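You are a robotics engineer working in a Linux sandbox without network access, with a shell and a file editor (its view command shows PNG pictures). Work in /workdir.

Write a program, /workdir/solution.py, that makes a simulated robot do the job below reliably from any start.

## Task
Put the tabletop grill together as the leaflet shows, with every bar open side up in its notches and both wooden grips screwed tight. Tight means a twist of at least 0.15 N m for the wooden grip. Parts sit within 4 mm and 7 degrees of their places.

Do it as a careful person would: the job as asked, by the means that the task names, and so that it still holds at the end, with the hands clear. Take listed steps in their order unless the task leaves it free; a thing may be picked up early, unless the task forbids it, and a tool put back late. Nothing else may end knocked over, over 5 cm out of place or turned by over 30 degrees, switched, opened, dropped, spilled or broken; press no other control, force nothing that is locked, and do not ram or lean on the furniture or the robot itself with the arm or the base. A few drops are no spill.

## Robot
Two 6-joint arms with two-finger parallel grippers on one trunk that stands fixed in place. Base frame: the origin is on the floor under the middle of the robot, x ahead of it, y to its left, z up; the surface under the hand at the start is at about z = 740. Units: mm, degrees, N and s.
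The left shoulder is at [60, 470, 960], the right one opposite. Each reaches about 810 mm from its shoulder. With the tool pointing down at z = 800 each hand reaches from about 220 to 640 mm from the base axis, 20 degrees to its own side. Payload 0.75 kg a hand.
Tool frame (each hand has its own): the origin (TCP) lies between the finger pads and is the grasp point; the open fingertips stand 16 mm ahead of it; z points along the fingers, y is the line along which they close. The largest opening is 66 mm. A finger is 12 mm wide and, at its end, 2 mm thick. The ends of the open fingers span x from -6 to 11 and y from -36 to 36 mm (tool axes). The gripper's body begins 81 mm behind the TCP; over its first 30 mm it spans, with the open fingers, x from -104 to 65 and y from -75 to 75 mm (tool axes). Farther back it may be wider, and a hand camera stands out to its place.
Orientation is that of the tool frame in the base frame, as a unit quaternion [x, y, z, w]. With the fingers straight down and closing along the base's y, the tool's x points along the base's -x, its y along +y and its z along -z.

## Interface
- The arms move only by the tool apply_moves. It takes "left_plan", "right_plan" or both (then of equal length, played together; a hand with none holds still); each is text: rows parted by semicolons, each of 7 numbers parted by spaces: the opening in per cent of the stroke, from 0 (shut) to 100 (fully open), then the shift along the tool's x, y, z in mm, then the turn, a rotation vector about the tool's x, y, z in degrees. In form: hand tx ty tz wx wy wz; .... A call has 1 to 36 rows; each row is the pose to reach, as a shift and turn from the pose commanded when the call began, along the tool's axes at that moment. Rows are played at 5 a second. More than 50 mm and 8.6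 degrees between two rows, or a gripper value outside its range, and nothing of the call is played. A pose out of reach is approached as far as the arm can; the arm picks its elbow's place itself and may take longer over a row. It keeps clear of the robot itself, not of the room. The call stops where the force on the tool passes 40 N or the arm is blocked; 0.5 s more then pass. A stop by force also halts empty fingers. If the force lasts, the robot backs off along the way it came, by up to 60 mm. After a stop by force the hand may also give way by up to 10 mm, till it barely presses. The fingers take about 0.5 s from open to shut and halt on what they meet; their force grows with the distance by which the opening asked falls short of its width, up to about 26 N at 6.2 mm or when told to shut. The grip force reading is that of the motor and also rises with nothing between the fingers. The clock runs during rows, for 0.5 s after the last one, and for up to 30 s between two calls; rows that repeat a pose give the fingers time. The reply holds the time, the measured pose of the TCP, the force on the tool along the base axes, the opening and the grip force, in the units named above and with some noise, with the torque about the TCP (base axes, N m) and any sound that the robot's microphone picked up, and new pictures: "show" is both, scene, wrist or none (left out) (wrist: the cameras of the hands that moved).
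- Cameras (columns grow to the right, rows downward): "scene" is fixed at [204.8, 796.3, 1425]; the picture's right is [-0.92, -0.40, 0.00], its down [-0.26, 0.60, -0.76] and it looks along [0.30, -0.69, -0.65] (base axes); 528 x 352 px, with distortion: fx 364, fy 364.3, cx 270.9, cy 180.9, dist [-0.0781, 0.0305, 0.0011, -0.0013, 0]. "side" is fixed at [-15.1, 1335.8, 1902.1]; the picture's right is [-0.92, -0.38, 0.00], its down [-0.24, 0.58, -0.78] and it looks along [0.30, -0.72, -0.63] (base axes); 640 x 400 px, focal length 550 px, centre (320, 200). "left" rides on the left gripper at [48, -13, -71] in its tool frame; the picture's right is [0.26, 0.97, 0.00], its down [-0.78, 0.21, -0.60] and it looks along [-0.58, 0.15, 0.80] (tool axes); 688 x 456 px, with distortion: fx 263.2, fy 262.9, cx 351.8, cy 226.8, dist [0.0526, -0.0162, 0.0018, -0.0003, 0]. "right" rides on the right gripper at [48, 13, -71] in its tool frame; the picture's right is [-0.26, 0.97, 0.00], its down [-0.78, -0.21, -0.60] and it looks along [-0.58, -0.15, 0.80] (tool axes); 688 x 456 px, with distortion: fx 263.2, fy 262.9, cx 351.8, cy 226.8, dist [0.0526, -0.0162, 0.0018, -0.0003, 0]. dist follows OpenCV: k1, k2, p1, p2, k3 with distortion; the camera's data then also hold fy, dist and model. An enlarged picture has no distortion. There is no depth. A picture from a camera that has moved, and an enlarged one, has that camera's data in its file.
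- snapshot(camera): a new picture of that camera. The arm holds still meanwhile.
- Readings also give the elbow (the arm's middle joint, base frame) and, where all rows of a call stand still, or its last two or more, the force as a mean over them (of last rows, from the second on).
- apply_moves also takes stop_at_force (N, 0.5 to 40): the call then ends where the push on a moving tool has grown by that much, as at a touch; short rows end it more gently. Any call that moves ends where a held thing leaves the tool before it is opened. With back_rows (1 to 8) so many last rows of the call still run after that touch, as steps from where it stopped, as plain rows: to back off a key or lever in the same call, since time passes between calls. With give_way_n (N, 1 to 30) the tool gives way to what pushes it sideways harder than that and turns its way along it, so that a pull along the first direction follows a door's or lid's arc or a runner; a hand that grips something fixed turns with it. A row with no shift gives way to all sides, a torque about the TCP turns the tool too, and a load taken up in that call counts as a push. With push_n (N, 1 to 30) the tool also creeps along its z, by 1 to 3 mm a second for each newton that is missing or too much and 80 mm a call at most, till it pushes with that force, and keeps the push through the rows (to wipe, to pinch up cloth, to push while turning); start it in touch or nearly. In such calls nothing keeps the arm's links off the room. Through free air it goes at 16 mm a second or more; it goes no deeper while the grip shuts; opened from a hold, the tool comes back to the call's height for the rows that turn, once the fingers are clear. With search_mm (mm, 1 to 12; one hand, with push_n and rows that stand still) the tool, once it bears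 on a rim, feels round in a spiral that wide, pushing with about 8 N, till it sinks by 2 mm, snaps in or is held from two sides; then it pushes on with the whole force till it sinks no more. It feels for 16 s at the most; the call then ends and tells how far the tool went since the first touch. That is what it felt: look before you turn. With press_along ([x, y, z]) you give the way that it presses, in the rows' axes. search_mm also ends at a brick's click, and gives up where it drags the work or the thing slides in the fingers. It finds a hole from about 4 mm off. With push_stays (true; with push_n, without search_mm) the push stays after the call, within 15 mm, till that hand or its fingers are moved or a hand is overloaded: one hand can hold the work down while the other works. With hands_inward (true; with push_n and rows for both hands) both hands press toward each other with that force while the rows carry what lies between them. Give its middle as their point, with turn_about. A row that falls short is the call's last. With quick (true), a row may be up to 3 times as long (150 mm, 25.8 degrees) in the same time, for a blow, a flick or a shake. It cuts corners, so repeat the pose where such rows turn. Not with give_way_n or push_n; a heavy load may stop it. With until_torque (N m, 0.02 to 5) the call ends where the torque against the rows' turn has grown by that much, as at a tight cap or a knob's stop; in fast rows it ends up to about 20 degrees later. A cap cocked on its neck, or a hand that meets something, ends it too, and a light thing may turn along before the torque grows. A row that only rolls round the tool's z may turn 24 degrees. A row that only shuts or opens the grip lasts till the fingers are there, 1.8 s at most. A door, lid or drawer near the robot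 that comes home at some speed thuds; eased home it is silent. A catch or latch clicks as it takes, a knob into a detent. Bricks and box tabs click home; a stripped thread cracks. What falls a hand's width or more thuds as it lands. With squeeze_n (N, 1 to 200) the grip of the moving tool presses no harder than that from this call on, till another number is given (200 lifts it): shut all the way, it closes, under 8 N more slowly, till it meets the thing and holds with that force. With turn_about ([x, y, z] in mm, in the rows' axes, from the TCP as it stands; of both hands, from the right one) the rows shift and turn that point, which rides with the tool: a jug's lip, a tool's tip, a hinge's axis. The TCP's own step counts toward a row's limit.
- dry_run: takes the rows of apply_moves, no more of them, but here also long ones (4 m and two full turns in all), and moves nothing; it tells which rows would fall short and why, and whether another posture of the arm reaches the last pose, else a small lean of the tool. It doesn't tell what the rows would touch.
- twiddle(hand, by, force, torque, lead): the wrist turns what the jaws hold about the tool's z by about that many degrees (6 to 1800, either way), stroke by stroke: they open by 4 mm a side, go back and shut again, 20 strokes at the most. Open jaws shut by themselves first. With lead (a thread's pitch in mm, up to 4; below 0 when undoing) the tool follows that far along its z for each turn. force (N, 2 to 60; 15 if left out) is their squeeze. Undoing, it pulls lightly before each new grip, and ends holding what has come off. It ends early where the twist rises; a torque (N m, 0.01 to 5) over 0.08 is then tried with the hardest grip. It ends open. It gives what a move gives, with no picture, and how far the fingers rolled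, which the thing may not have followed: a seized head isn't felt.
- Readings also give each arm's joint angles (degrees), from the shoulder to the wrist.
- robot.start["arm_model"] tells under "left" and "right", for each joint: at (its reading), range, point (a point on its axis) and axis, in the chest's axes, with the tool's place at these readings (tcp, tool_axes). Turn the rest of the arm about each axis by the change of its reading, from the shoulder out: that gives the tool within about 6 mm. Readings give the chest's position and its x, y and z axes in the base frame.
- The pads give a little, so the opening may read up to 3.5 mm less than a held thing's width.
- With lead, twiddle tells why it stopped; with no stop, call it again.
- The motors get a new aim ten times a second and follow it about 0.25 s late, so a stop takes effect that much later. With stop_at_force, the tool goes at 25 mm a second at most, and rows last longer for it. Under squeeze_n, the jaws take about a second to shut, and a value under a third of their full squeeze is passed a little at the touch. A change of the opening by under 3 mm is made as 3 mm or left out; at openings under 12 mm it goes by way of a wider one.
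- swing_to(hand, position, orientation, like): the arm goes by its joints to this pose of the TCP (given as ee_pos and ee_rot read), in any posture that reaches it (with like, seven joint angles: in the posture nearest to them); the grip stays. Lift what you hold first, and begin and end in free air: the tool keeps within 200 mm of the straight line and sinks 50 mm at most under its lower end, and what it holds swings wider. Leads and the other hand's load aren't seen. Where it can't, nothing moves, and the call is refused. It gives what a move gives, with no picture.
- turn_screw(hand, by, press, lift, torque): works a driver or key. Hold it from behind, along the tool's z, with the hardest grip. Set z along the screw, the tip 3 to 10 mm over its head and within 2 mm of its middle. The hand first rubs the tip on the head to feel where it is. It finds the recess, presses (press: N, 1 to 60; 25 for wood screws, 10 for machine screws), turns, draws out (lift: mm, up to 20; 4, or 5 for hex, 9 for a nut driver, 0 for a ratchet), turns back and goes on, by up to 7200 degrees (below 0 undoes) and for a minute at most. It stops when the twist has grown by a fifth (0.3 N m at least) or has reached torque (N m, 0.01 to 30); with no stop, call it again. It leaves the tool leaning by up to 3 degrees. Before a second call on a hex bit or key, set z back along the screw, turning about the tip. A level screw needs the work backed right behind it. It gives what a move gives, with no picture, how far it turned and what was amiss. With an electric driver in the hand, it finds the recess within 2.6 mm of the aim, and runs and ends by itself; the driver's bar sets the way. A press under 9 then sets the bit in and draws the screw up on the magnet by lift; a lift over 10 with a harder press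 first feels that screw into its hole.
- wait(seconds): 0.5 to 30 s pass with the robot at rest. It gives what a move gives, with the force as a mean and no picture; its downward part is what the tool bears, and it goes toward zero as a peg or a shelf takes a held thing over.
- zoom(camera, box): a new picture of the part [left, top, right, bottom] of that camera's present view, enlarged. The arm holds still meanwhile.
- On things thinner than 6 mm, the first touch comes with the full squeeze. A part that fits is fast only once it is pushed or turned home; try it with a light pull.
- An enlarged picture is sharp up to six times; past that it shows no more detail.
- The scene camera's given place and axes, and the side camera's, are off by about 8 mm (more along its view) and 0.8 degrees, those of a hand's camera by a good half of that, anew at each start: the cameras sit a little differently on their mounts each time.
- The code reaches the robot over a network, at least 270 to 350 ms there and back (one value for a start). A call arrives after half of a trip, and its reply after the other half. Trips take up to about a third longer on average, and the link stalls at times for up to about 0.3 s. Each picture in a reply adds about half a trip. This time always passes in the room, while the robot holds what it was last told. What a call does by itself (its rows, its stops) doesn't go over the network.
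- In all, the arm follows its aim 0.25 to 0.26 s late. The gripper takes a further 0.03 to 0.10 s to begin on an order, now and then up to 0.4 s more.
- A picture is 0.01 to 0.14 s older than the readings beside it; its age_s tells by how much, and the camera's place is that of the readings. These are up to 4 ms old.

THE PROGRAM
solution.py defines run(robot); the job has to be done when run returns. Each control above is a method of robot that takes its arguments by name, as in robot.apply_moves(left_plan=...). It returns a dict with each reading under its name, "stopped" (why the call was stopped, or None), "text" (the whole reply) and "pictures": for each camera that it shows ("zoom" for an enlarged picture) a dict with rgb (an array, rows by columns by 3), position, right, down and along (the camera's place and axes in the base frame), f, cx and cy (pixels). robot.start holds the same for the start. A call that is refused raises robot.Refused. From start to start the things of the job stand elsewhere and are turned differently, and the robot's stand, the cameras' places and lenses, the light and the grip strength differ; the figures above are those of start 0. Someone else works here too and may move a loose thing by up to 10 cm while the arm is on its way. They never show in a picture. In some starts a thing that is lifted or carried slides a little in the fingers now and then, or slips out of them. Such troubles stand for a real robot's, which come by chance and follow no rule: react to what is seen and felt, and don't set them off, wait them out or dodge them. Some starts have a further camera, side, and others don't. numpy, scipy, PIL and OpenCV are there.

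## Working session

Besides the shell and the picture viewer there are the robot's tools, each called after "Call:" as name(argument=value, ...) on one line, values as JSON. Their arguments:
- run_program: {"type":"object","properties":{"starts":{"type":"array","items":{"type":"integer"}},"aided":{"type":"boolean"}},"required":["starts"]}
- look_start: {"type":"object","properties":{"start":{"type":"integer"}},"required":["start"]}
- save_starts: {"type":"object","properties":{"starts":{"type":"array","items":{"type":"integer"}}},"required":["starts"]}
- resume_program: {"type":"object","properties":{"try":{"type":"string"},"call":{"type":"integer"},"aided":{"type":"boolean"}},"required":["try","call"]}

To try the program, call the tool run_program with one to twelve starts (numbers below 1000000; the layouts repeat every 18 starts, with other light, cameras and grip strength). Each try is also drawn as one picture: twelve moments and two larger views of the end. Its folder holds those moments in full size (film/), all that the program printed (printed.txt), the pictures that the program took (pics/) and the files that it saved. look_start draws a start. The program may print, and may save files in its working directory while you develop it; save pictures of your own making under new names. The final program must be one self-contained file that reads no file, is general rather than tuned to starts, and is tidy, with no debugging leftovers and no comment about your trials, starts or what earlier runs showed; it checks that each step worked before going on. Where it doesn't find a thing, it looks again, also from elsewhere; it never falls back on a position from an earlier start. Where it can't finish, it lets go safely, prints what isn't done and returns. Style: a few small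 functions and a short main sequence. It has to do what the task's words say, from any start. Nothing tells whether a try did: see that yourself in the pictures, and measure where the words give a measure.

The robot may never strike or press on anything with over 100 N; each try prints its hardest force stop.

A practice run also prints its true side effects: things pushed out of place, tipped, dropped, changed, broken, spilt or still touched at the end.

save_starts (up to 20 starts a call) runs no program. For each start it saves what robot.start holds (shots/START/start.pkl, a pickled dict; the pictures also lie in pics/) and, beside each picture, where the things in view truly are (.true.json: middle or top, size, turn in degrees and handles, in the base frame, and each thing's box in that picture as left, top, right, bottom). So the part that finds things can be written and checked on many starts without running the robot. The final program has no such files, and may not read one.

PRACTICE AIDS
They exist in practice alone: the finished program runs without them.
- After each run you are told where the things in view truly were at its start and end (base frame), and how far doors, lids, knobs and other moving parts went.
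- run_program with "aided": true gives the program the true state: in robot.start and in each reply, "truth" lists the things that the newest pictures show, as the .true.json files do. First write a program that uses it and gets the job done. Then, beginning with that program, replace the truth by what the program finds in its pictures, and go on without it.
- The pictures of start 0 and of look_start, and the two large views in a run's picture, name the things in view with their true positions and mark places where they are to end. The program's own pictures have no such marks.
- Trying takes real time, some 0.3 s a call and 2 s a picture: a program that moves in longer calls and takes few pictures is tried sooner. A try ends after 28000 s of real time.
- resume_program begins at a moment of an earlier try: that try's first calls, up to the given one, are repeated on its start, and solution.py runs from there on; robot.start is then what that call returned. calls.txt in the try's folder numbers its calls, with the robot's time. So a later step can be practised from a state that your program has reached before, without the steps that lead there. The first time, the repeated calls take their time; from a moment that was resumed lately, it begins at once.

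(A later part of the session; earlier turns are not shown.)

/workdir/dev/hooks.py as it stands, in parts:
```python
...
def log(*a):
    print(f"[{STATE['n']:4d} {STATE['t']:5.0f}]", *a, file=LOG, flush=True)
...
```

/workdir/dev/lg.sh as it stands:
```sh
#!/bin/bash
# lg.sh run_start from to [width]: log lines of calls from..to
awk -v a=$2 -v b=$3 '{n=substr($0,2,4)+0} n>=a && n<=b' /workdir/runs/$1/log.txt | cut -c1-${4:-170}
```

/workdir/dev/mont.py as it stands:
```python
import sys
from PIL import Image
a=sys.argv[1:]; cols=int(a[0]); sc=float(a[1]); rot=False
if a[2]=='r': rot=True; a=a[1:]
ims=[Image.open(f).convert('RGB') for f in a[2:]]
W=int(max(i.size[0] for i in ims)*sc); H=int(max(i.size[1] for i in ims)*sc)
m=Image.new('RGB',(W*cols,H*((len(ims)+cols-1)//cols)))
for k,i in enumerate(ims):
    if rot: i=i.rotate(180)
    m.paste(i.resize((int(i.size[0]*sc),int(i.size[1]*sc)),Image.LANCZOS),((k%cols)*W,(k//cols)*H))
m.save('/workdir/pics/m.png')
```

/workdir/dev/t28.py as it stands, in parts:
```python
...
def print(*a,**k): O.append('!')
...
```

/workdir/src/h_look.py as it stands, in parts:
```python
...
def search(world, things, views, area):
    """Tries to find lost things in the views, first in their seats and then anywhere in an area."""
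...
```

```bash
cd /workdir && grep -n "TROUBLE\|DROPPING\|truth" runs/025_start73/log.txt | cut -c1-160; echo; grep -vE "  see |    move|nudge|  held|  text|  roll|relocated|let_go" runs/025_start73/log.txt | awk '{n=substr($0,2,4)+0} n>=770' | cut -c1-150 | head -70
```

```text
131:[  94   260] DROPPING pan3 c=[ 274.1 -474.6  887.1] yaw=-0.8 tilt=0.4
133:[  97   264]    truth coal pan [281.0, -471.0, 767.0] -1.0 0
134:[  97   264] TROUBLE dropped for practice
243:[ 199   460] TROUBLE stopped in row 1 (right hand): the force on the tool passed its limit at 40 N (the readings are from after the stop); the commanded pos
282:[ 218   488] DROPPING gutter5 c=[ 437.1 -383.6  836.1] yaw=2.0 tilt=1.3
285:[ 221   492]    truth grease gutter [380.0, -382.0, 756.0] -179.0 0
286:[ 221   492] TROUBLE dropped for practice
1092:[ 617  1234] TROUBLE no room for the grasp
1183:[ 661  1311] DROPPING bar10 c=[460.9 146.7 855.9] yaw=-6.6 tilt=1.2
1186:[ 664  1315]    truth grill bar [419.0, -157.0, 846.0] 87.0 0
1187:[ 664  1315]    truth grill bar [461.0, 131.0, 746.0] -92.0 62
1188:[ 664  1315]    truth grill bar [381.0, 303.0, 761.0] -99.0 0
1189:[ 664  1315]    truth grill bar [424.0, -37.0, 846.0] 87.0 0
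1190:[ 664  1315]    truth grill bar [424.0, -67.0, 846.0] 87.0 0
1191:[ 664  1315]    truth grill bar [421.0, -97.0, 846.0] -93.0 0
1192:[ 664  1315]    truth grill bar [420.0, -127.0, 846.0] -93.0 0
1193:[ 664  1315] TROUBLE dropped for practice
1238:[ 686  1371] DROPPING bar14 c=[375.6 302.  782.7] yaw=-9.7 tilt=0.8
1241:[ 689  1374]    truth grill bar [419.0, -157.0, 846.0] 87.0 0
1242:[ 689  1374]    truth grill bar [461.0, 131.0, 746.0] -92.0 62
1243:[ 689  1374]    truth grill bar [381.0, 304.0, 761.0] -99.0 0
1244:[ 689  1374]    truth grill bar [424.0, -37.0, 846.0] 87.0 0
1245:[ 689  1374]    truth grill bar [424.0, -67.0, 846.0] 87.0 0
1246:[ 689  1374]    truth grill bar [421.0, -97.0, 846.0] -93.0 0
1247:[ 689  1374]    truth grill bar [420.0, -127.0, 846.0] -93.0 0
1248:[ 689  1374] TROUBLE dropped for practice
1488:[ 811  1589] TROUBLE the wooden grip does not go in
1537:[ 836  1632] TROUBLE the fingers shut to 0.0 mm on the wooden grip
1745:[ 945  1877] TROUBLE no wooden grip can be brought to its place
1747:[ 945  1877] TROUBLE no wooden grip can be brought to its place
1749:[ 945  1877] TROUBLE no wooden grip can be brought to its place

[ 777  1542] picked w 26.3 [ 0.    0.17  0.    0.26  0.   -2.17]
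[ 777  1542] lower grip16
[ 786  1560] insert grip16 c=[407.2  98.7 803.9] yaw=-93.1 tilt=3.0 seat0 [-0.05  2.98  0.05 -1.3  -0.65 19.93]
[ 811  1589] inserted 10.1 grip16 [-0.41 -0.42 -0.23  5.98 -1.6  10.12]
[ 811  1589] TROUBLE the wooden grip does not go in
[ 811  1589] route grip16 0.4 left [  0.  -3.   0.   7.  -0. -30.] goal
[ 811  1589] lower grip16
[ 820  1606] insert grip16 c=[405.7 103.  793.6] yaw=-78.3 tilt=4.3 seat0 [-0.42  4.27 -0.14 -6.52 -1.41  9.59]
[ 827  1615] inserted 8.7 grip16 [ 0.24 -0.44  0.1   2.92  2.17  8.66]
[ 836  1632] TROUBLE the fingers shut to 0.0 mm on the wooden grip
[ 836  1632] FIND grip16 (np.float64(410.59561291838423), np.float64(96.2987140716858))
[ 839  1637]   hunt grip16 3 lost
[ 839  1637]   hunt grip16 3 c=[366.   71.2 770.6] yaw=-165.9 tilt=90.0 seat0 [-2.19 89.94  2.17 21.67 17.09 11.58]
[ 839  1637] VERIFY grip16 [390.18  77.55 770.61] 0.0
[ 848  1662]   hunt grip16 11 c=[365.4  72.6 774.1] yaw=14.2 tilt=91.0 seat0 [ 5.91 90.81 -5.7  24.88  7.35 15.54]
[ 848  1662] verified True c=[365.4  72.6 774.1] yaw=14.2 tilt=91.0 seat0 [ 5.91 90.81 -5.7  24.88  7.35 15.54]
[ 848  1662] route grip15 10.3 right [  0.  -0.   0.   4.   0. -37.] relay [250. -21. 740.] 1.0
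[ 848  1662] route grip16 33.3 left [  -8. -123.  123.   -2.   -7.  -25.] relay [336. 183. 762.] 0.0
[ 848  1662] pick grip15 c=[ 518.7 -433.3  774.2] yaw=-0.0 tilt=0.3
[ 856  1697] picked w 26.3 [ 0.    0.18  0.   -0.02  0.   -0.41]
[ 856  1697] lower grip15
[ 864  1716] insert grip15 c=[251.6 -22.  770.7] yaw=71.4 tilt=0.3
[ 871  1724] inserted 0.4 grip15 [ 0.07 -0.64 -0.13  1.89 -0.74  0.4 ]
[ 878  1733]   hunt grip15 2 c=[251.5 -19.5 765.3] yaw=71.1 tilt=0.6
[ 878  1733] PUT grip15 c=[251.5 -19.5 765.3] yaw=71.1 tilt=0.6
[ 878  1733] route grip15 0.8 left [  0.  -0.   0.   4.   0. -37.] goal
[ 878  1733] route grip16 36.2 left [  -8. -123.  123.   -2.   -7.  -25.] relay [333. 203. 762.] 0.0
[ 878  1733] pick grip15 c=[251.5 -19.5 765.3] yaw=71.1 tilt=0.6
[ 893  1767] picked w 26.3 [0.   0.72 0.   0.82 0.   0.55]
[ 893  1767] lower grip15
[ 903  1789] insert grip15 c=[408.2  97.9 798.9] yaw=-92.4 tilt=0.9 seat0 [-0.33  0.86  0.32  1.32  0.36 14.84]
[ 911  1799] inserted 2.4 grip15 [ 0.48 -0.1  -0.02 -0.45  1.56  2.41]
[ 934  1864] STOPPED apply_moves stopped in row 10 (left hand): the torque grew by the amount asked; the commanded pose is now the measured one
[ 938  1868] SCREWED True
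[ 945  1877]   hunt grip15 2 c=[406.7 100.7 784.3] yaw=-93.9 tilt=2.3 seat0 [-2.19 -0.82 -1.29 -0.59 -1.9   0.34]
[ 945  1877] PUT grip15 c=[406.7 100.7 784.3] yaw=-93.9 tilt=2.3 seat0 [-2.19 -0.82 -1.29 -0.59 -1.9   0.34]
[ 945  1877] route grip16 inf left [  0.  -0.   0.   4.   0. -37.] goal
[ 945  1877] TROUBLE no wooden grip can be brought to its place
[ 945  1877] route grip16 inf left [  0.  -0.   0.   4.   0. -37.] goal
[ 945  1877] TROUBLE no wooden grip can be brought to its place
[ 945  1877] route grip16 inf left [  0.  -0.   0.   4.   0. -37.] goal
[ 945  1877] TROUBLE no wooden grip can be brought to its place
[ 945  1877] INSPECT
[ 954  1900] INSPECT
[ 960  1912] INSPECT
[ 968  1933] END firebox0 c=[398.7 -67.9 787.6] yaw=-92.5 tilt=0.0
[ 968  1933] END board1 c=[ 393.3 -398.1  749.7] yaw=0.0 tilt=0.0
[ 968  1933] END rack2 c=[369.1 272.1 751. ] yaw=170.7 tilt=0.0
[ 968  1933] END pan3 c=[416.6 -68.7 808.3] yaw=87.1 tilt=0.1 seat0 [-0.08 -0.02 -0.39 -0.05 -0.49 -0.54]
[ 968  1933] END cup4 c=[320.9 -63.6 776.3] yaw=177.5 tilt=0.3 seat0 [ 0.    0.23  0.01 -0.69 -0.89  0.32]
[ 968  1933] END gutter5 c=[329.1 -65.2 826.8] yaw=87.5 tilt=0.3 seat0 [-0.26  0.   -0.02 -0.33 -0.45  0.22]
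[ 968  1933] END bearer6 c=[366.4 -66.5 830.7] yaw=87.5 tilt=0.1 seat1 [-0.04 -0.   -0.04 -0.06 -0.27  0.18]
[ 968  1933] END bearer7 c=[466.5 -70.5 830.9] yaw=-92.5 tilt=0.1 seat0 [-0.16 -0.   -0.03 -0.37  0.36  0.3 ]
[ 968  1933] END bar8 c=[ 413.3 -158.5  845.3] yaw=-2.4 tilt=0.2 seat6 [-0.1  -0.09  0.13  1.15  0.14 -1.41]
[ 968  1933] END bar9 c=[ 413.8 -128.7  846. ] yaw=-2.3 tilt=3.3 seat5 [-3.31 -0.14  0.17  0.36 -0.51 -0.66]
[ 968  1933] END bar10 c=[421.3  21.3 846.6] yaw=-2.1 tilt=0.6 seat0 [-0.55 -0.03  0.36  1.23  0.06 -0.05]
[ 968  1933] END bar11 c=[417.3 -38.2 845.9] yaw=177.8 tilt=0.6 seat2 [-0.62 -0.01  0.35  0.18 -0.53 -0.72]
[ 968  1933] END bar12 c=[414.  -98.5 846.2] yaw=-2.3 tilt=2.5 seat4 [-2.44  0.03  0.17 -0.79 -0.19 -0.42]
[ 968  1933] END bar13 c=[417.1 -68.4 846. ] yaw=177.8 tilt=0.5 seat3 [ 0.51 -0.05  0.29 -1.01 -0.27 -0.67]
[ 968  1933] END bar14 c=[420.5  -8.4 845.8] yaw=-2.2 tilt=0.4 seat1 [-0.4   0.    0.32  1.78  0.31 -0.82]
[ 968  1933] END grip15 c=[405.6 100.7 784.1] yaw=-93.6 tilt=0.6 seat0 [-0.49 -0.34 -1.1  -0.55 -0.64  0.1 ]
[ 968  1933] END grip16 c=[364.1  73.  774.1] yaw=79.1 tilt=91.0 seat0 [-7.34 90.73  4.55 22.   13.9  15.48]
[ 968  1933] left trim [0.   0.13 0.14 0.07 0.03 0.1 ] [ 0.01  0.01  0.19  0.02 -0.08 -0.03]
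[ 968  1933] right trim [0.   0.02 0.25 0.03 0.15 0.08] [-0.09  0.27 -0.13 -0.05  0.    0.04]
[ 968  1933] cpu 355.133936534
```

```bash
cd /workdir && dev/lg.sh 025_start73 776 836 200
```

```text
[ 776  1540]   text apply_moves ['stops so far: 1, the hardest at 40 N']
[ 776  1540]     nudge left moved [ 0.82 -0.99 -0.13] err [ 0.2   0.1  -2.08] max 0.2 elbow 80 F [-0.7, 2.7, 4.1]
[ 777  1542]   text apply_moves ['stops so far: 1, the hardest at 40 N']
[ 777  1542] picked w 26.3 [ 0.    0.17  0.    0.26  0.   -2.17]
[ 777  1542] lower grip16
[ 778  1546]   text apply_moves ['stops so far: 1, the hardest at 40 N']
[ 778  1546]     move left 18 err [ 1.1   0.97 -0.54] 0.27 dq [-0.11  0.18 -0.22 -0.16  0.23  0.09] F [2.1, -2.4, 3.7] w 26.3
[ 779  1548]   text wait ['stops so far: 1, the hardest at 40 N']
[ 780  1548]   see 780 left f275 firebox0:164/0.82/0.6 rack2:48/0.98/0.4 pan3:78/0.68/0.3 bar10:150/0.71/0.1 bar11:114/1.00/0.0 bar14:96/1.00/0.0 grip16:65/0.84/1.8
[ 780  1548]     held grip16 [-0.16  0.23 -0.01  1.96  0.13 -2.8 ] c=[409.  102.  802.6] yaw=-93.0 tilt=0.4 seat0 [ 0.05  0.36  0.13 -3.53  0.94 18.62] sd [0.72 1.72 0.76 0.77 0.46 1.44]
[ 781  1552]   text apply_moves ['stops so far: 1, the hardest at 40 N']
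[ 781  1552]     move right 10 err [-0.83  1.03  1.82] 0.34 dq [ 0.01  0.   -0.37  0.44  0.25 -0.39] F [1.4, 1.9, 6.2] w 65.9
[ 782  1553]   text wait ['stops so far: 1, the hardest at 40 N']
[ 783  1553]   see 783 right f1019 firebox0:125/0.79/0.9 rack2:68/0.57/0.7 gutter5:75/1.00/0.1 bearer6:31/0.89/0.1 bar10:254/0.83/0.5 bar14:92/0.83/0.3 grip16!:63/0.44/1.0
[ 783  1553]     held grip16 [-0.16  0.23 -0.01  1.95  0.13 -2.8 ] c=[408.4 102.8 800.8] yaw=-93.1 tilt=0.6 seat0 [-0.04  0.57  0.08 -4.37  0.32 16.72] sd [0.72 1.72 0.76 0.77 0.46 1.44]
[ 784  1559]   text apply_moves ['stops so far: 1, the hardest at 40 N']
[ 784  1559]     move right 9 err [ 0.86 -0.03  0.62] 0.10 dq [-0.04  0.28 -0.64 -0.09  0.4   0.1 ] F [18.3, 13.4, 4.0] w 65.9
[ 785  1560]   text wait ['stops so far: 1, the hardest at 40 N']
[ 786  1560]   see 786 right f1145 firebox0:92/0.83/0.2 rack2:92/0.68/0.1 bearer7:32/0.93/0.2 bar10:194/0.73/0.4 bar14:137/0.85/0.3 grip16:65/0.85/6.4
[ 786  1560]     held grip16 [-0.29  2.51 -0.   -3.85 -0.   -7.17] c=[407.2  98.7 803.9] yaw=-93.1 tilt=3.0 seat0 [-0.05  2.98  0.05 -1.3  -0.65 19.93] sd [1.05 1.72 1.25 1.05 0.58 1.35]
[ 786  1560] insert grip16 c=[407.2  98.7 803.9] yaw=-93.1 tilt=3.0 seat0 [-0.05  2.98  0.05 -1.3  -0.65 19.93]
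[ 787  1562]   text apply_moves ['stops so far: 1, the hardest at 40 N']
[ 787  1562]     nudge left moved [ 1.97 -1.34  1.48] err [ 1.34 -2.62  1.62] max 3.0 elbow 78 F [12.6, -11.6, -4.0]
[ 788  1564]   text apply_moves ['stops so far: 1, the hardest at 40 N']
[ 788  1564]     nudge left moved [-0.71  3.13 -1.03] err [0.89 0.76 0.57] max 1.3 elbow 79 F [11.5, -12.5, -3.9]
[ 789  1564]   text apply_moves ['stops so far: 1, the hardest at 40 N']
[ 789  1564]     nudge left moved [-1.59 -1.09  0.11] err [-0.72 -0.3   0.67] max 1.0 elbow 79 F [4.7, -5.6, -4.6]
[ 790  1566]   text apply_moves ['stops so far: 1, the hardest at 40 N']
[ 790  1566]     nudge left moved [-0.3   0.91 -0.91] err [-0.94  0.63 -0.24] max 1.2 elbow 79 F [11.5, -11.5, -4.5]
[ 791  1567]   text apply_moves ['stops so far: 1, the hardest at 40 N']
[ 791  1567]     nudge left moved [ 2.02 -3.02 -1.59] err [ 0.98 -2.88  2.95] max 3.1 elbow 78 F [-9.5, 9.1, 1.5]
[ 792  1568]   text apply_moves ['stops so far: 1, the hardest at 40 N']
[ 792  1568]     nudge left moved [ 1.3   0.11 -0.52] err [ 2.4  -2.7   3.98] max 3.6 elbow 78 F [2.1, -3.0, 8.0]
[ 793  1569]   text apply_moves ['stops so far: 1, the hardest at 40 N']
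[ 793  1569]     nudge left moved [-0.77  4.35 -1.4 ] err [ 0.24  1.18 -1.47] max 1.2 elbow 78 F [-8.0, 7.2, 0.6]
[ 794  1570]   text apply_moves ['stops so far: 1, the hardest at 40 N']
[ 794  1570]     nudge left moved [ 0.21  1.59 -4.1 ] err [ 0.48  2.5  -2.04] max 2.6 elbow 79 F [6.0, -6.4, 3.6]
[ 795  1571]   text apply_moves ['stops so far: 1, the hardest at 40 N']
[ 795  1571]     nudge left moved [ 0.12 -0.89 -1.41] err [0.69 1.33 2.69] max 1.6 elbow 79 F [5.3, -3.9, 7.5]
[ 796  1572]   text apply_moves ['stops so far: 1, the hardest at 40 N']
[ 796  1572]     nudge left moved [-0.39 -0.44 -0.24] err [ 2.11  1.16 -0.26] max 2.5 elbow 79 F [10.8, -7.6, 9.4]
[ 797  1573]   text apply_moves ['stops so far: 1, the hardest at 40 N']
[ 797  1573]     nudge left moved [-0.09 -0.49 -0.11] err [2.09 0.6  1.55] max 2.3 elbow 79 F [6.6, -1.5, 9.7]
[ 798  1574]   text apply_moves ['stops so far: 1, the hardest at 40 N']
[ 798  1574]     nudge left moved [-0.27 -2.2  -0.21] err [ 2.63 -0.75 -0.18] max 2.8 elbow 79 F [12.1, -7.0, 5.7]
[ 799  1576]   text apply_moves ['stops so far: 1, the hardest at 40 N']
[ 799  1576]     nudge left moved [-0.1 -0.   0.1] err [1.78 0.56 0.1 ] max 2.0 elbow 79 F [16.9, -9.4, 6.6]
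[ 800  1577]   text apply_moves ['stops so far: 1, the hardest at 40 N']
[ 800  1577]     nudge left moved [ 0.08 -0.1   0.03] err [ 0.16  0.93 -0.01] max 1.0 elbow 78 F [-1.8, 8.1, 0.3]
[ 801  1578]   text apply_moves ['stops so far: 1, the hardest at 40 N']
[ 801  1578]     nudge left moved [0.09 0.08 0.02] err [-0.65 -0.35  0.02] max 0.9 elbow 78 F [-2.0, 7.7, 0.7]
[ 802  1579]   text apply_moves ['stops so far: 1, the hardest at 40 N']
[ 802  1579]     nudge left moved [ 0.1  -0.02  0.01] err [-1.46 -2.39  0.02] max 2.9 elbow 78 F [-1.8, 5.1, 1.9]
[ 803  1580]   text apply_moves ['stops so far: 1, the hardest at 40 N']
[ 803  1580]     nudge left moved [-0.59  0.4   0.08] err [-0.16 -3.21  0.1 ] max 3.3 elbow 79 F [20.4, -21.2, -5.7]
[ 804  1581]   text apply_moves ['stops so far: 1, the hardest at 40 N']
[ 804  1581]     nudge left moved [-2.89  0.79  0.01] err [-1.07 -2.29  0.03] max 2.5 elbow 80 F [21.1, -20.2, -5.6]
[ 805  1582]   text apply_moves ['stops so far: 1, the hardest at 40 N']
[ 805  1582]     nudge left moved [-0.63  3.02  0.4 ] err [-0.35  2.94  0.35] max 3.1 elbow 80 F [16.1, -12.4, -4.8]
[ 806  1584]   text apply_moves ['stops so far: 1, the hardest at 40 N']
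[ 806  1584]     nudge left moved [-0.1   0.12  0.18] err [-0.32  5.19  0.18] max 5.3 elbow 80 F [9.5, -2.0, -4.8]
[ 807  1585]   text apply_moves ['stops so far: 1, the hardest at 40 N']
[ 807  1585]     nudge left moved [ 0.22 -4.9  -0.57] err [-1.66  1.88 -0.57] max 2.6 elbow 79 F [-8.5, 14.5, 3.0]
[ 808  1586]   text apply_moves ['stops so far: 1, the hardest at 40 N']
[ 808  1586]     nudge left moved [ 0.55 -4.83 -0.2 ] err [-1.18 -3.86  1.54] max 4.1 elbow 78 F [-4.5, 7.5, 7.4]
[ 809  1587]   text apply_moves ['stops so far: 1, the hardest at 40 N']
[ 809  1587]     nudge left moved [-0.2  -0.62 -0.25] err [-3.07 -3.6  -0.29] max 5.0 elbow 78 F [-9.0, 9.6, 5.6]
[ 810  1588]   text apply_moves ['stops so far: 1, the hardest at 40 N']
[ 810  1588]     nudge left moved [0.68 0.22 0.26] err [-4.59 -4.67  0.28] max 6.7 elbow 78 F [-0.2, -4.1, 9.3]
[ 811  1589]   text apply_moves ['stops so far: 1, the hardest at 40 N']
[ 811  1589]     nudge left moved [ 0.39  0.69 -0.1 ] err [-4.93 -5.88 -0.1 ] max 7.8 elbow 78 F [-4.1, -4.5, 9.1]
[ 811  1589] inserted 10.1 grip16 [-0.41 -0.42 -0.23  5.98 -1.6  10.12]
[ 811  1589] TROUBLE the wooden grip does not go in
[ 811  1589] route grip16 0.4 left [  0.  -3.   0.   7.  -0. -30.] goal
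[ 811  1589] lower grip16
[ 812  1592]   text apply_moves ['stops so far: 1, the hardest at 40 N']
[ 812  1592]     move left 5 err [-1.27  0.45 -0.5 ] 0.28 dq [-0.03 -0.11  0.31  0.29 -0.1  -0.22] F [0.8, -0.4, 7.4] w 26.3
[ 813  1594]   text wait ['stops so far: 1, the hardest at 40 N']
[ 814  1594]   see 814 left f275 firebox0:158/0.63/0.4 rack2:51/1.00/0.6 pan3!:40/0.45/0.0 bar10:181/0.74/0.1 bar11:116/0.98/0.8 bar13:36/1.00/0.3 bar14:115/1.00/0.4 grip16:71/0.86/6.8
[ 814  1594]     held grip16 [-0.34  4.73  0.04  0.96 -0.26 -3.83] c=[405.5 104.5 799.1] yaw=-78.3 tilt=2.1 seat0 [-0.13  2.06 -0.15 -7.09 -1.2  15.13] sd [0.93 2.23 1.28 0.87 0.48 1.3 ]
[ 815  1597]   text apply_moves ['stops so far: 1, the hardest at 40 N']
[ 815  1597]     move right 3 err [-0.5  -0.29  2.36] 0.54 dq [-0.05 -0.26  0.1   0.18  0.04 -0.45] F [-18.9, -11.4, -6.2] w 65.9
[ 816  1599]   text wait ['stops so far: 1, the hardest at 40 N']
[ 817  1599]   see 817 right f1091 firebox0!:91/0.39/1.2 rack2:38/0.88/0.4 bearer7!:58/0.20/0.1 bar10!:214/0.29/1.1 bar14!:193/0.31/1.2 grip16!:62/0.31/0.9
[ 817  1599]     held grip16 [-0.34  4.73  0.04  0.96 -0.27 -3.83] c=[405.5 104.5 799. ] yaw=-78.2 tilt=2.0 seat0 [-0.18  1.99 -0.07 -7.02 -1.25 15.03] sd [0.93 2.23 1.28 0.87 0.48 1.3 ]
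[ 818  1604]   text apply_moves ['stops so far: 1, the hardest at 40 N']
[ 818  1604]     move right 14 err [ 0.6   0.3  -2.07] 0.17 dq [-0.04  0.19  0.23 -0.57 -0.48  0.62] F [0.8, 1.5, 5.2] w 65.9
[ 819  1606]   text wait ['stops so far: 1, the hardest at 40 N']
[ 820  1606]   see 820 right f987 firebox0:113/0.53/1.3 rack2!:27/0.07/0.1 bearer6!:39/0.36/0.1 bar10:181/0.58/0.1 bar14:122/0.72/0.2 grip16:51/0.69/5.6
[ 820  1606]     held grip16 [-0.14  7.08  0.05 -1.15 -0.18  1.83] c=[405.7 103.  793.6] yaw=-78.3 tilt=4.3 seat0 [-0.42  4.27 -0.14 -6.52 -1.41  9.59] sd [1.29 1.82 1.61 1.13 0.65 1.91]
[ 820  1606] insert grip16 c=[405.7 103.  793.6] yaw=-78.3 tilt=4.3 seat0 [-0.42  4.27 -0.14 -6.52 -1.41  9.59]
[ 821  1608]   text apply_moves ['stops so far: 1, the hardest at 40 N']
[ 821  1608]     nudge left moved [ 0.15 -0.6  -2.46] err [-1.28  2.4  -2.53] max 2.8 elbow 83 F [8.9, -10.8, -4.6]
[ 822  1609]   text apply_moves ['stops so far: 1, the hardest at 40 N']
[ 822  1609]     nudge left moved [0.4  0.01 0.25] err [-1.27  1.56 -2.26] max 2.1 elbow 83 F [7.9, -9.3, -2.7]
[ 823  1610]   text apply_moves ['stops so far: 1, the hardest at 40 N']
[ 823  1610]     nudge left moved [-0.39 -0.34  0.16] err [-1.28  1.51 -2.11] max 2.2 elbow 83 F [2.5, -3.7, -5.4]
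[ 824  1611]   text apply_moves ['stops so far: 1, the hardest at 40 N']
[ 824  1611]     nudge left moved [ 3.81 -0.69  2.68] err [ 1.92 -1.16  0.65] max 2.3 elbow 84 F [3.6, -3.8, -5.2]
[ 825  1612]   text apply_moves ['stops so far: 1, the hardest at 40 N']
[ 825  1612]     nudge left moved [ 2.33 -2.91  2.25] err [ 5.45 -3.13  6.71] max 6.4 elbow 82 F [-10.2, 9.2, -0.8]
[ 826  1614]   text apply_moves ['stops so far: 1, the hardest at 40 N']
[ 826  1614]     nudge left moved [-2.33  1.41 -3.45] err [ 2.73 -0.9   1.02] max 3.0 elbow 82 F [8.5, -6.9, 11.6]
[ 827  1615]   text apply_moves ['stops so far: 1, the hardest at 40 N']
[ 827  1615]     nudge left moved [-0.08 -1.1  -0.31] err [ 2.72 -2.41  3.89] max 3.7 elbow 83 F [9.5, -7.0, 13.1]
[ 827  1615] inserted 8.7 grip16 [ 0.24 -0.44  0.1   2.92  2.17  8.66]
[ 828  1618]   text apply_moves ['stops so far: 1, the hardest at 40 N']
[ 828  1618]   roll left 37->148 tcp [ 1.12 -3.93 62.19] w 26.3 T -0.04 F [1.8, -2.0, 11.5]
[ 829  1619]   text apply_moves ['stops so far: 1, the hardest at 40 N']
[ 830  1623]   text apply_moves ['stops so far: 1, the hardest at 40 N']
[ 830  1623]   roll left 148->-159 tcp [ 1.05 -4.33 59.71] w 34.6 T -0.01 F [-1.7, 1.6, 0.2]
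[ 831  1624]   text apply_moves ['stops so far: 1, the hardest at 40 N']
[ 831  1624]     nudge left moved [ 7.17  2.55 -1.25] err [2.98 1.68 4.46] max 4.0 elbow 77 F [-8.9, 9.9, 0.7]
[ 832  1625]   text apply_moves ['stops so far: 1, the hardest at 40 N']
[ 832  1625]     nudge left moved [-3.5  -2.13 -3.52] err [-0.72 -0.38  0.94] max 1.0 elbow 76 F [-9.6, 11.0, 1.4]
[ 833  1627]   text apply_moves ['stops so far: 1, the hardest at 40 N']
[ 834  1628]   text apply_moves ['stops so far: 1, the hardest at 40 N']
[ 835  1630]   text apply_moves ['stops so far: 1, the hardest at 40 N']
[ 835  1630]     move left 6 err [ 0.15 -0.79 -1.09] 0.23 dq [-0.02  0.32 -0.36  0.19  0.18 -0.1 ] F [-0.4, 0.7, -7.0] w 38.2
[ 836  1632]   text apply_moves ['stops so far: 1, the hardest at 40 N']
[ 836  1632]     move left 4 err [ 0.05 -0.37 -1.14] 0.20 dq [ 0.03  0.03  0.17 -0.02 -0.35 -0.1 ] F [-0.5, 0.7, -7.2] w 65.9
[ 836  1632] TROUBLE the fingers shut to 0.0 mm on the wooden grip
[ 836  1632] FIND grip16 (np.float64(410.59561291838423), np.float64(96.2987140716858))
```

```bash
cd /workdir && python3 dev/mont.py 3 0.75 runs/025_start73/v0780.jpg runs/025_start73/v0783.jpg runs/025_start73/v0786.jpg runs/025_start73/v0814.jpg runs/025_start73/v0817.jpg runs/025_start73/v0820.jpg; grep -n "grip16" runs/025_start73/log.txt | grep -v "  see" | head -30 | cut -c1-170; dev/lg.sh 025_start73 762 776 220 | grep -v text
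```

```text
24:[  27    52]   hunt grip16 1 c=[ 519.1 -484.3  773.2] yaw=-0.1 tilt=0.2
73:[  50   146] FOUND grip16 c=[ 518.8 -484.   774.4] yaw=-0.1 tilt=0.4
78:[  50   146] route grip16 10.2 right [  0.  -0.   0.   4.   0. -37.] relay [258.   9. 740.] 1.0
79:[  50   146] pick grip16 c=[ 518.8 -484.   774.4] yaw=-0.1 tilt=0.4
89:[  60   188] lower grip16
93:[  66   205]     held grip16 [-0.19 -1.96  0.   -0.05 -0.08 -1.62] c=[257.1   9.8 773.3] yaw=63.9 tilt=2.1 sd [0.7  1.71 0.76 0.74 0.45 1.46]
96:[  69   212]     held grip16 [-0.38 -2.25  0.    0.3  -0.02 -2.05] c=[256.8   8.3 771.8] yaw=63.8 tilt=2.2 sd [0.63 1.39 0.76 0.68 0.39 0.73]
97:[  69   212] insert grip16 c=[256.8   8.3 771.8] yaw=63.8 tilt=2.2
105:[  76   221] inserted 1.0 grip16 [ 0.07 -0.47 -0.15  2.38  0.1   1.04]
111:[  83   230]   hunt grip16 2 c=[258.1  10.2 765.6] yaw=63.8 tilt=0.4
112:[  83   230] relocated grip16 c=[258.1  10.2 765.6] yaw=63.8 tilt=0.4
113:[  83   230] PUT grip16 c=[258.1  10.2 765.6] yaw=63.8 tilt=0.4
115:[  83   230] route grip16 0.6 left [  0.  -0.   0.   4.   0. -37.] goal
1402:[ 768  1517] route grip16 0.7 left [  0.  -0.   0.   4.   0. -37.] goal
1403:[ 768  1517] pick grip16 c=[257.9  10.8 765.8] yaw=63.7 tilt=0.2
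1420:[ 777  1542] lower grip16
1425:[ 780  1548]     held grip16 [-0.16  0.23 -0.01  1.96  0.13 -2.8 ] c=[409.  102.  802.6] yaw=-93.0 tilt=0.4 seat0 [ 0.05  0.36  0.13 -3.53  0.94 18.62] sd [0.72 1.72
1430:[ 783  1553]     held grip16 [-0.16  0.23 -0.01  1.95  0.13 -2.8 ] c=[408.4 102.8 800.8] yaw=-93.1 tilt=0.6 seat0 [-0.04  0.57  0.08 -4.37  0.32 16.72] sd [0.72 1.72
1435:[ 786  1560]     held grip16 [-0.29  2.51 -0.   -3.85 -0.   -7.17] c=[407.2  98.7 803.9] yaw=-93.1 tilt=3.0 seat0 [-0.05  2.98  0.05 -1.3  -0.65 19.93] sd [1.05 1.72
1436:[ 786  1560] insert grip16 c=[407.2  98.7 803.9] yaw=-93.1 tilt=3.0 seat0 [-0.05  2.98  0.05 -1.3  -0.65 19.93]
1487:[ 811  1589] inserted 10.1 grip16 [-0.41 -0.42 -0.23  5.98 -1.6  10.12]
1489:[ 811  1589] route grip16 0.4 left [  0.  -3.   0.   7.  -0. -30.] goal
1490:[ 811  1589] lower grip16
1495:[ 814  1594]     held grip16 [-0.34  4.73  0.04  0.96 -0.26 -3.83] c=[405.5 104.5 799.1] yaw=-78.3 tilt=2.1 seat0 [-0.13  2.06 -0.15 -7.09 -1.2  15.13] sd [0.93 2.23
1500:[ 817  1599]     held grip16 [-0.34  4.73  0.04  0.96 -0.27 -3.83] c=[405.5 104.5 799. ] yaw=-78.2 tilt=2.0 seat0 [-0.18  1.99 -0.07 -7.02 -1.25 15.03] sd [0.93 2.23
1505:[ 820  1606]     held grip16 [-0.14  7.08  0.05 -1.15 -0.18  1.83] c=[405.7 103.  793.6] yaw=-78.3 tilt=4.3 seat0 [-0.42  4.27 -0.14 -6.52 -1.41  9.59] sd [1.29 1.82
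1506:[ 820  1606] insert grip16 c=[405.7 103.  793.6] yaw=-78.3 tilt=4.3 seat0 [-0.42  4.27 -0.14 -6.52 -1.41  9.59]
1521:[ 827  1615] inserted 8.7 grip16 [ 0.24 -0.44  0.1   2.92  2.17  8.66]
1538:[ 836  1632] FIND grip16 (np.float64(410.59561291838423), np.float64(96.2987140716858))
1543:[ 839  1637]   hunt grip16 3 lost
[ 762  1504]   see 760 left f275 firebox0:197/0.63/0.1 rack2:124/0.91/0.5 pan3:156/0.66/0.3 bearer6:57/0.72/0.1 bearer7:83/0.61/0.0 bar8:108/0.94/1.0 bar9:127/0.90/0.1 bar11:147/1.00/0.1 bar12:130/0.81/0.0 bar13:136/0.85
[ 762  1504]   see 762 right f839 firebox0:235/0.69/0.1 rack2:102/0.68/0.2 pan3:56/0.74/0.2 gutter5:131/0.95/0.0 bearer6:71/0.62/0.2 bearer7:85/0.65/0.1 bar11:396/0.70/0.4 bar12:37/0.76/0.3 bar13:310/0.79/0.5 bar14:398/0
[ 762  1504]   hunt bar10 2 c=[422.2  20.2 846.9] yaw=-2.9 tilt=0.3 seat0 [-0.2  -0.2   0.24  1.19  0.36  0.27]
[ 762  1504] relocated bar10 c=[422.2  20.2 846.9] yaw=-2.9 tilt=0.3 seat0 [-0.2  -0.2   0.24  1.19  0.36  0.27]
[ 762  1504] PUT bar10 c=[422.2  20.2 846.9] yaw=-2.9 tilt=0.3 seat0 [-0.2  -0.2   0.24  1.19  0.36  0.27]
[ 762  1504] INSPECT
[ 763  1510]     move left 6 err [ 1.28 -1.31 -5.3 ] 0.72 dq [ 0.02  0.85 -0.52 -0.12  0.35  0.18] F [13.5, -14.6, 6.7] w 65.5
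[ 765  1511]   see 765 left f512 firebox0:500/0.83/0.4 board1:98/0.60/0.3 pan3:116/0.82/0.0 cup4:52/0.72/0.0 gutter5:247/0.97/0.2 bearer6:122/0.88/0.2 bearer7:138/0.78/0.1 bar8:373/0.88/0.4 bar9:384/0.90/0.2 bar10:497/0.
[ 766  1515]     move right 7 err [0.84 4.34 2.64] 0.28 dq [ 0.69  0.44 -1.13 -0.15  0.33  0.67] F [-5.7, -0.6, -4.2] w 65.9
[ 768  1517]   see 768 right f592 firebox0:404/0.81/0.6 pan3:139/0.78/0.1 gutter5:216/0.91/0.0 bearer6:112/0.75/0.2 bearer7:110/0.84/0.1 bar8:378/0.86/0.3 bar9:386/0.86/0.1 bar10:485/0.64/1.1 bar11:490/0.97/0.2 bar12:390
[ 768  1517] route grip15 10.3 right [  0.  -0.   0.   4.   0. -37.] relay [250. -46. 740.] 1.0
[ 768  1517] route grip16 0.7 left [  0.  -0.   0.   4.   0. -37.] goal
[ 768  1517] pick grip16 c=[257.9  10.8 765.8] yaw=63.7 tilt=0.2
[ 769  1531]     move left 7 err [-0.19  1.1  -1.03] 0.21 dq [ 0.   -0.09  0.37 -0.09 -0.21 -0.14] F [2.2, -2.3, 4.1] w 65.5
[ 771  1533]   see 771 left f275 firebox0:462/0.83/0.6 board1:146/0.93/0.2 rack2!:48/0.30/0.3 cup4:124/0.55/0.0 gutter5:266/0.89/0.2 bearer6:42/0.67/0.1 bar8:283/0.81/0.6 bar9:236/0.81/0.4 bar11:65/0.82/0.1 bar12:284/0.9
[ 772  1536]     move left 5 err [ 0.61  0.74 -0.53] 0.32 dq [ 0.01  0.07 -0.01 -0.32  0.09  0.13] F [0.5, -3.2, 3.6] w 37.4
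[ 773  1537]     nudge left moved [-1.98 -0.63 -5.76] err [-1.5   0.08  0.52] max 1.6 elbow 80 F [0.1, -3.9, 3.8]
[ 774  1538]     nudge left moved [ 2.06 -0.01 -6.17] err [0.75 0.12 0.3 ] max 0.8 elbow 80 F [2.1, -3.8, 4.2]
[ 775  1539]     nudge left moved [-1.14  1.03 -6.5 ] err [-0.67  1.18 -1.95] max 1.4 elbow 80 F [-2.1, 4.2, 3.4]
[ 776  1540]     nudge left moved [ 0.82 -0.99 -0.13] err [ 0.2   0.1  -2.08] max 0.2 elbow 80 F [-0.7, 2.7, 4.1]
```

View /workdir/pics/m.png

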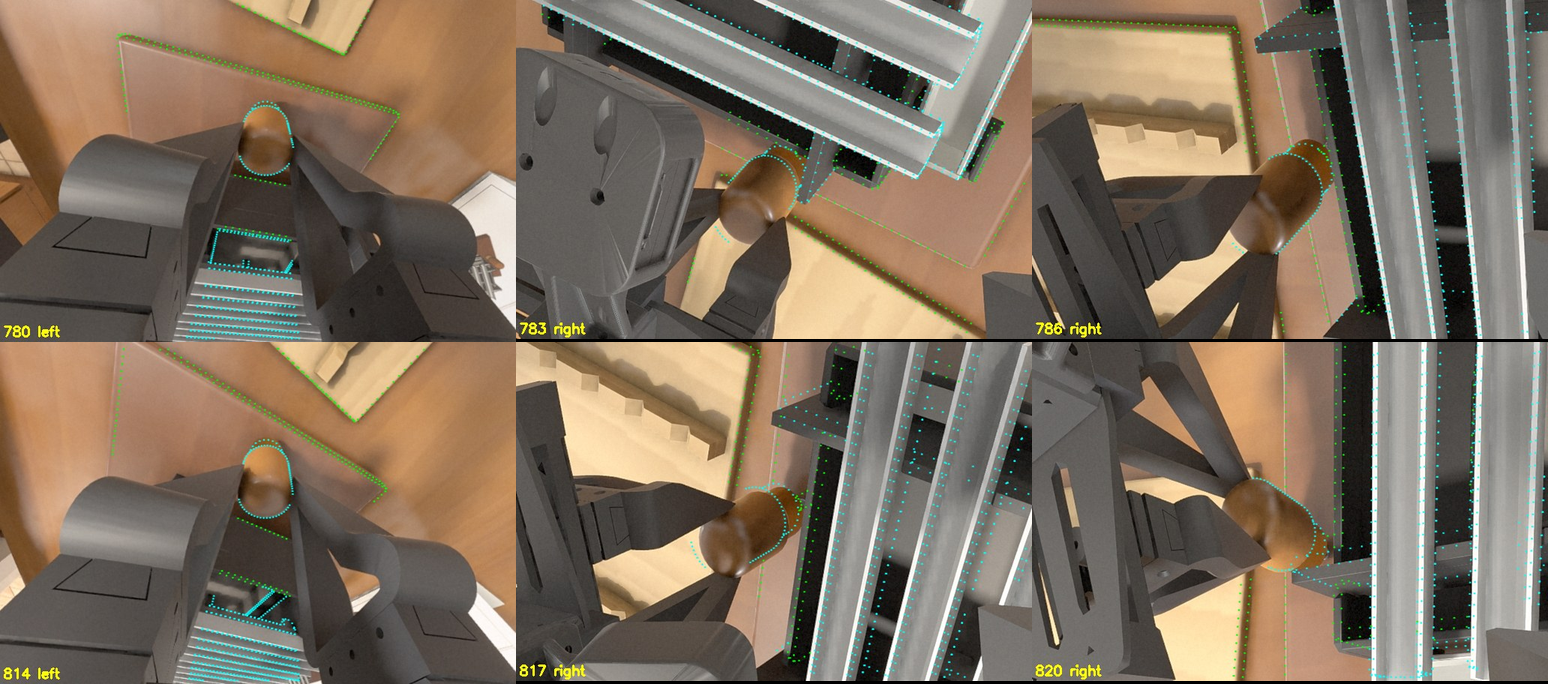

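```bash
cd /workdir && python3 - <<'EOF'
import cv2,numpy as np
R='runs/025_start73/'
c=lambda n,x,y,w=240:cv2.resize(cv2.imread(R+f'v{n:04d}.jpg')[max(0,y-w//2):y+w//2,x-w//2:x+w//2],(500,500),interpolation=cv2.INTER_CUBIC)
m=np.vstack([np.hstack([c(780,355,185,160),c(783,330,260),c(786,335,260)]),np.hstack([c(814,355,185,160),c(817,310,240),c(820,325,235)])])
cv2.imwrite('pics/m.png',m)
EOF
grep -n "age_s" -r runs/025_start73/pics/*.json | awk -F'age_s' '{print substr($2,3,6)}' | sort -n | tail -3; sed -n 815,817p runs/025_start73/calls.txt
```

```text
 0.104
 0.114
 0.117
815 1597.2 s apply_moves
816 1598.6 s wait
817 1599.0 s zoom
```

View /workdir/pics/m.png

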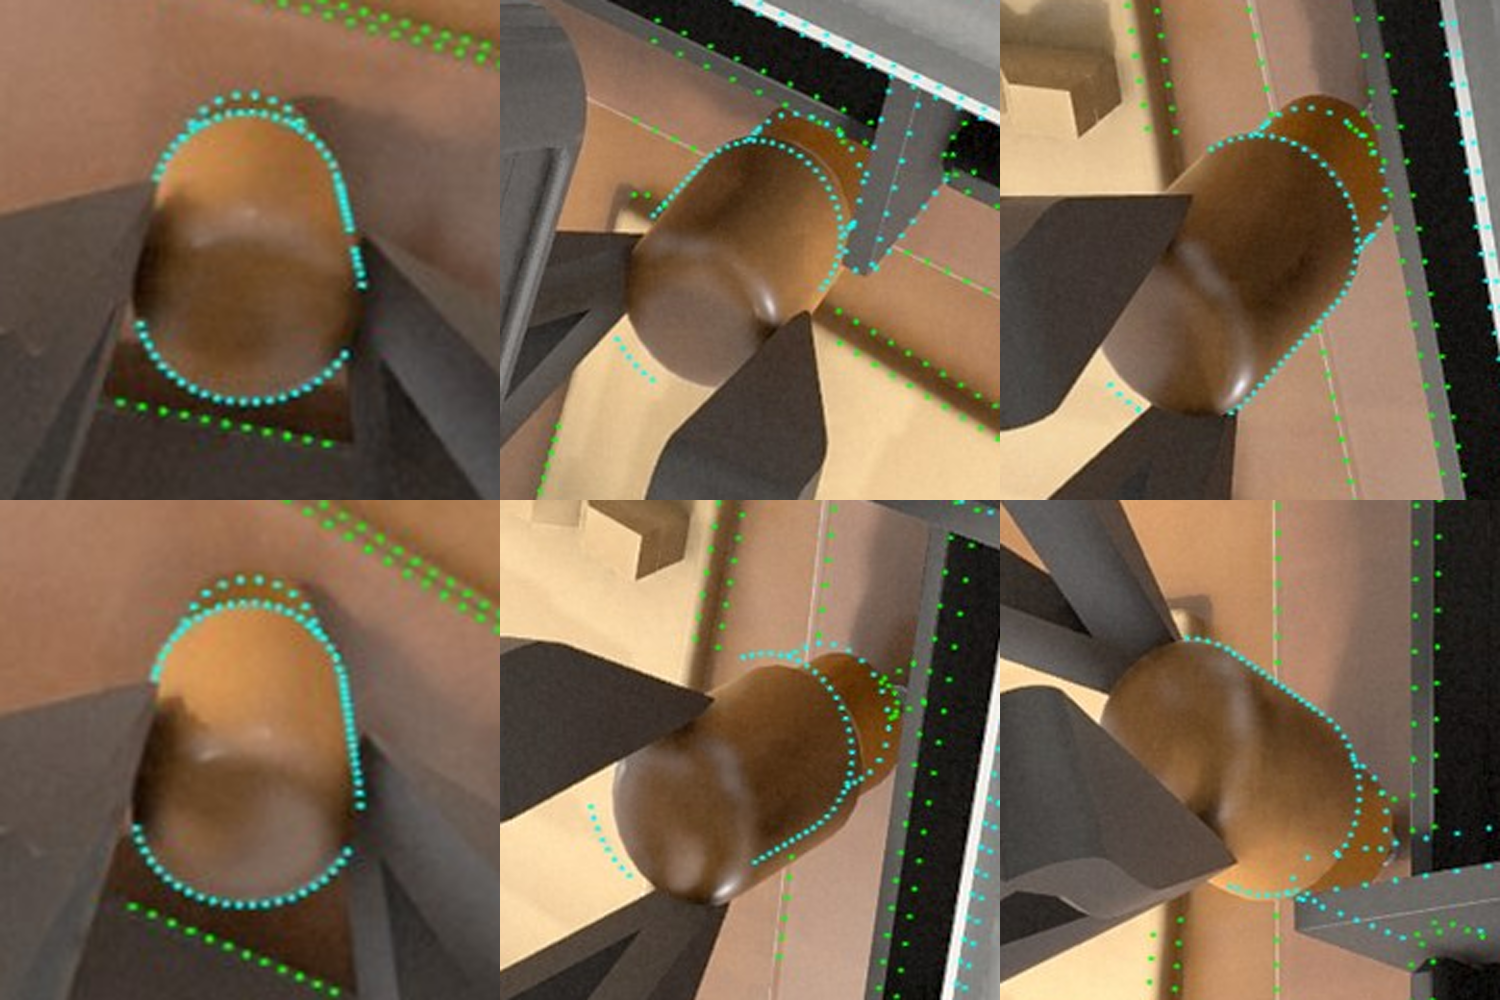

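```bash
cd /workdir && cat > dev/t52.py <<'EOF'
import re,glob
for d in sorted(glob.glob('/workdir/runs/02[0-9]_start*')):
    n=0;bad=[]
    for l in open(d+'/log.txt'):
        m=re.search(r'see (\d+) (\w+) f(\d+) (.*)',l)
        if not m: continue
        it=re.findall(r'([a-z]+)\d+(!?):(\d+)/([\d.]+)/([\d.]+)',m[4])
        tot=sum(int(i[2]) for i in it)
        if tot<100: continue
        n+=1; miss=sum(int(i[2]) for i in it if i[1])
        if miss>0.5*tot: bad.append(f"{m[1]}{m[2][0]}:f{m[3]}:{miss}/{tot}")
    print(d.split('/')[-1],n,len(bad),*bad[:8])
EOF
python3 dev/t52.py
```

```text
020_start38 4 0
020_start39 135 6 108l:f275:486/890 371l:f503:959/1827 642l:f275:650/1179 693r:f681:136/136 711l:f1043:204/398 721l:f1053:201/395
020_start40 123 1 832r:f275:87/173
020_start41 97 1 71r:f275:760/1189
020_start42 403 177 91l:f403:874/1456 103l:f511:1241/1525 119l:f490:1127/1312 122l:f462:1462/1758 147l:f522:593/721 153l:f654:545/654 157l:f472:489/894 210r:f445:306/468
020_start43 116 2 720r:f929:446/711 797r:f962:625/753
020_start44 2 0
020_start46 115 1 115r:f275:1655/2552
020_start49 139 2 176r:f275:313/469 222r:f275:985/1944
020_start50 4 0
020_start51 463 25 1570r:f422:290/554 1663r:f498:1300/1832 1666r:f496:1334/1509 1669r:f418:1586/2995 1672r:f574:378/473 1677r:f456:1397/1958 1683l:f478:2617/2836 1686r:f446:696/1129
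020_start53 198 1 34r:f593:160/221Traceback (most recent call last):
  File "/workdir/dev/t52.py", line 4, in <module>
    for l in open(d+'/log.txt'):
             ~~~~^^^^^^^^^^^^^^
FileNotFoundError: [Errno 2] No such file or directory: '/workdir/runs/022_start11/log.txt'
```

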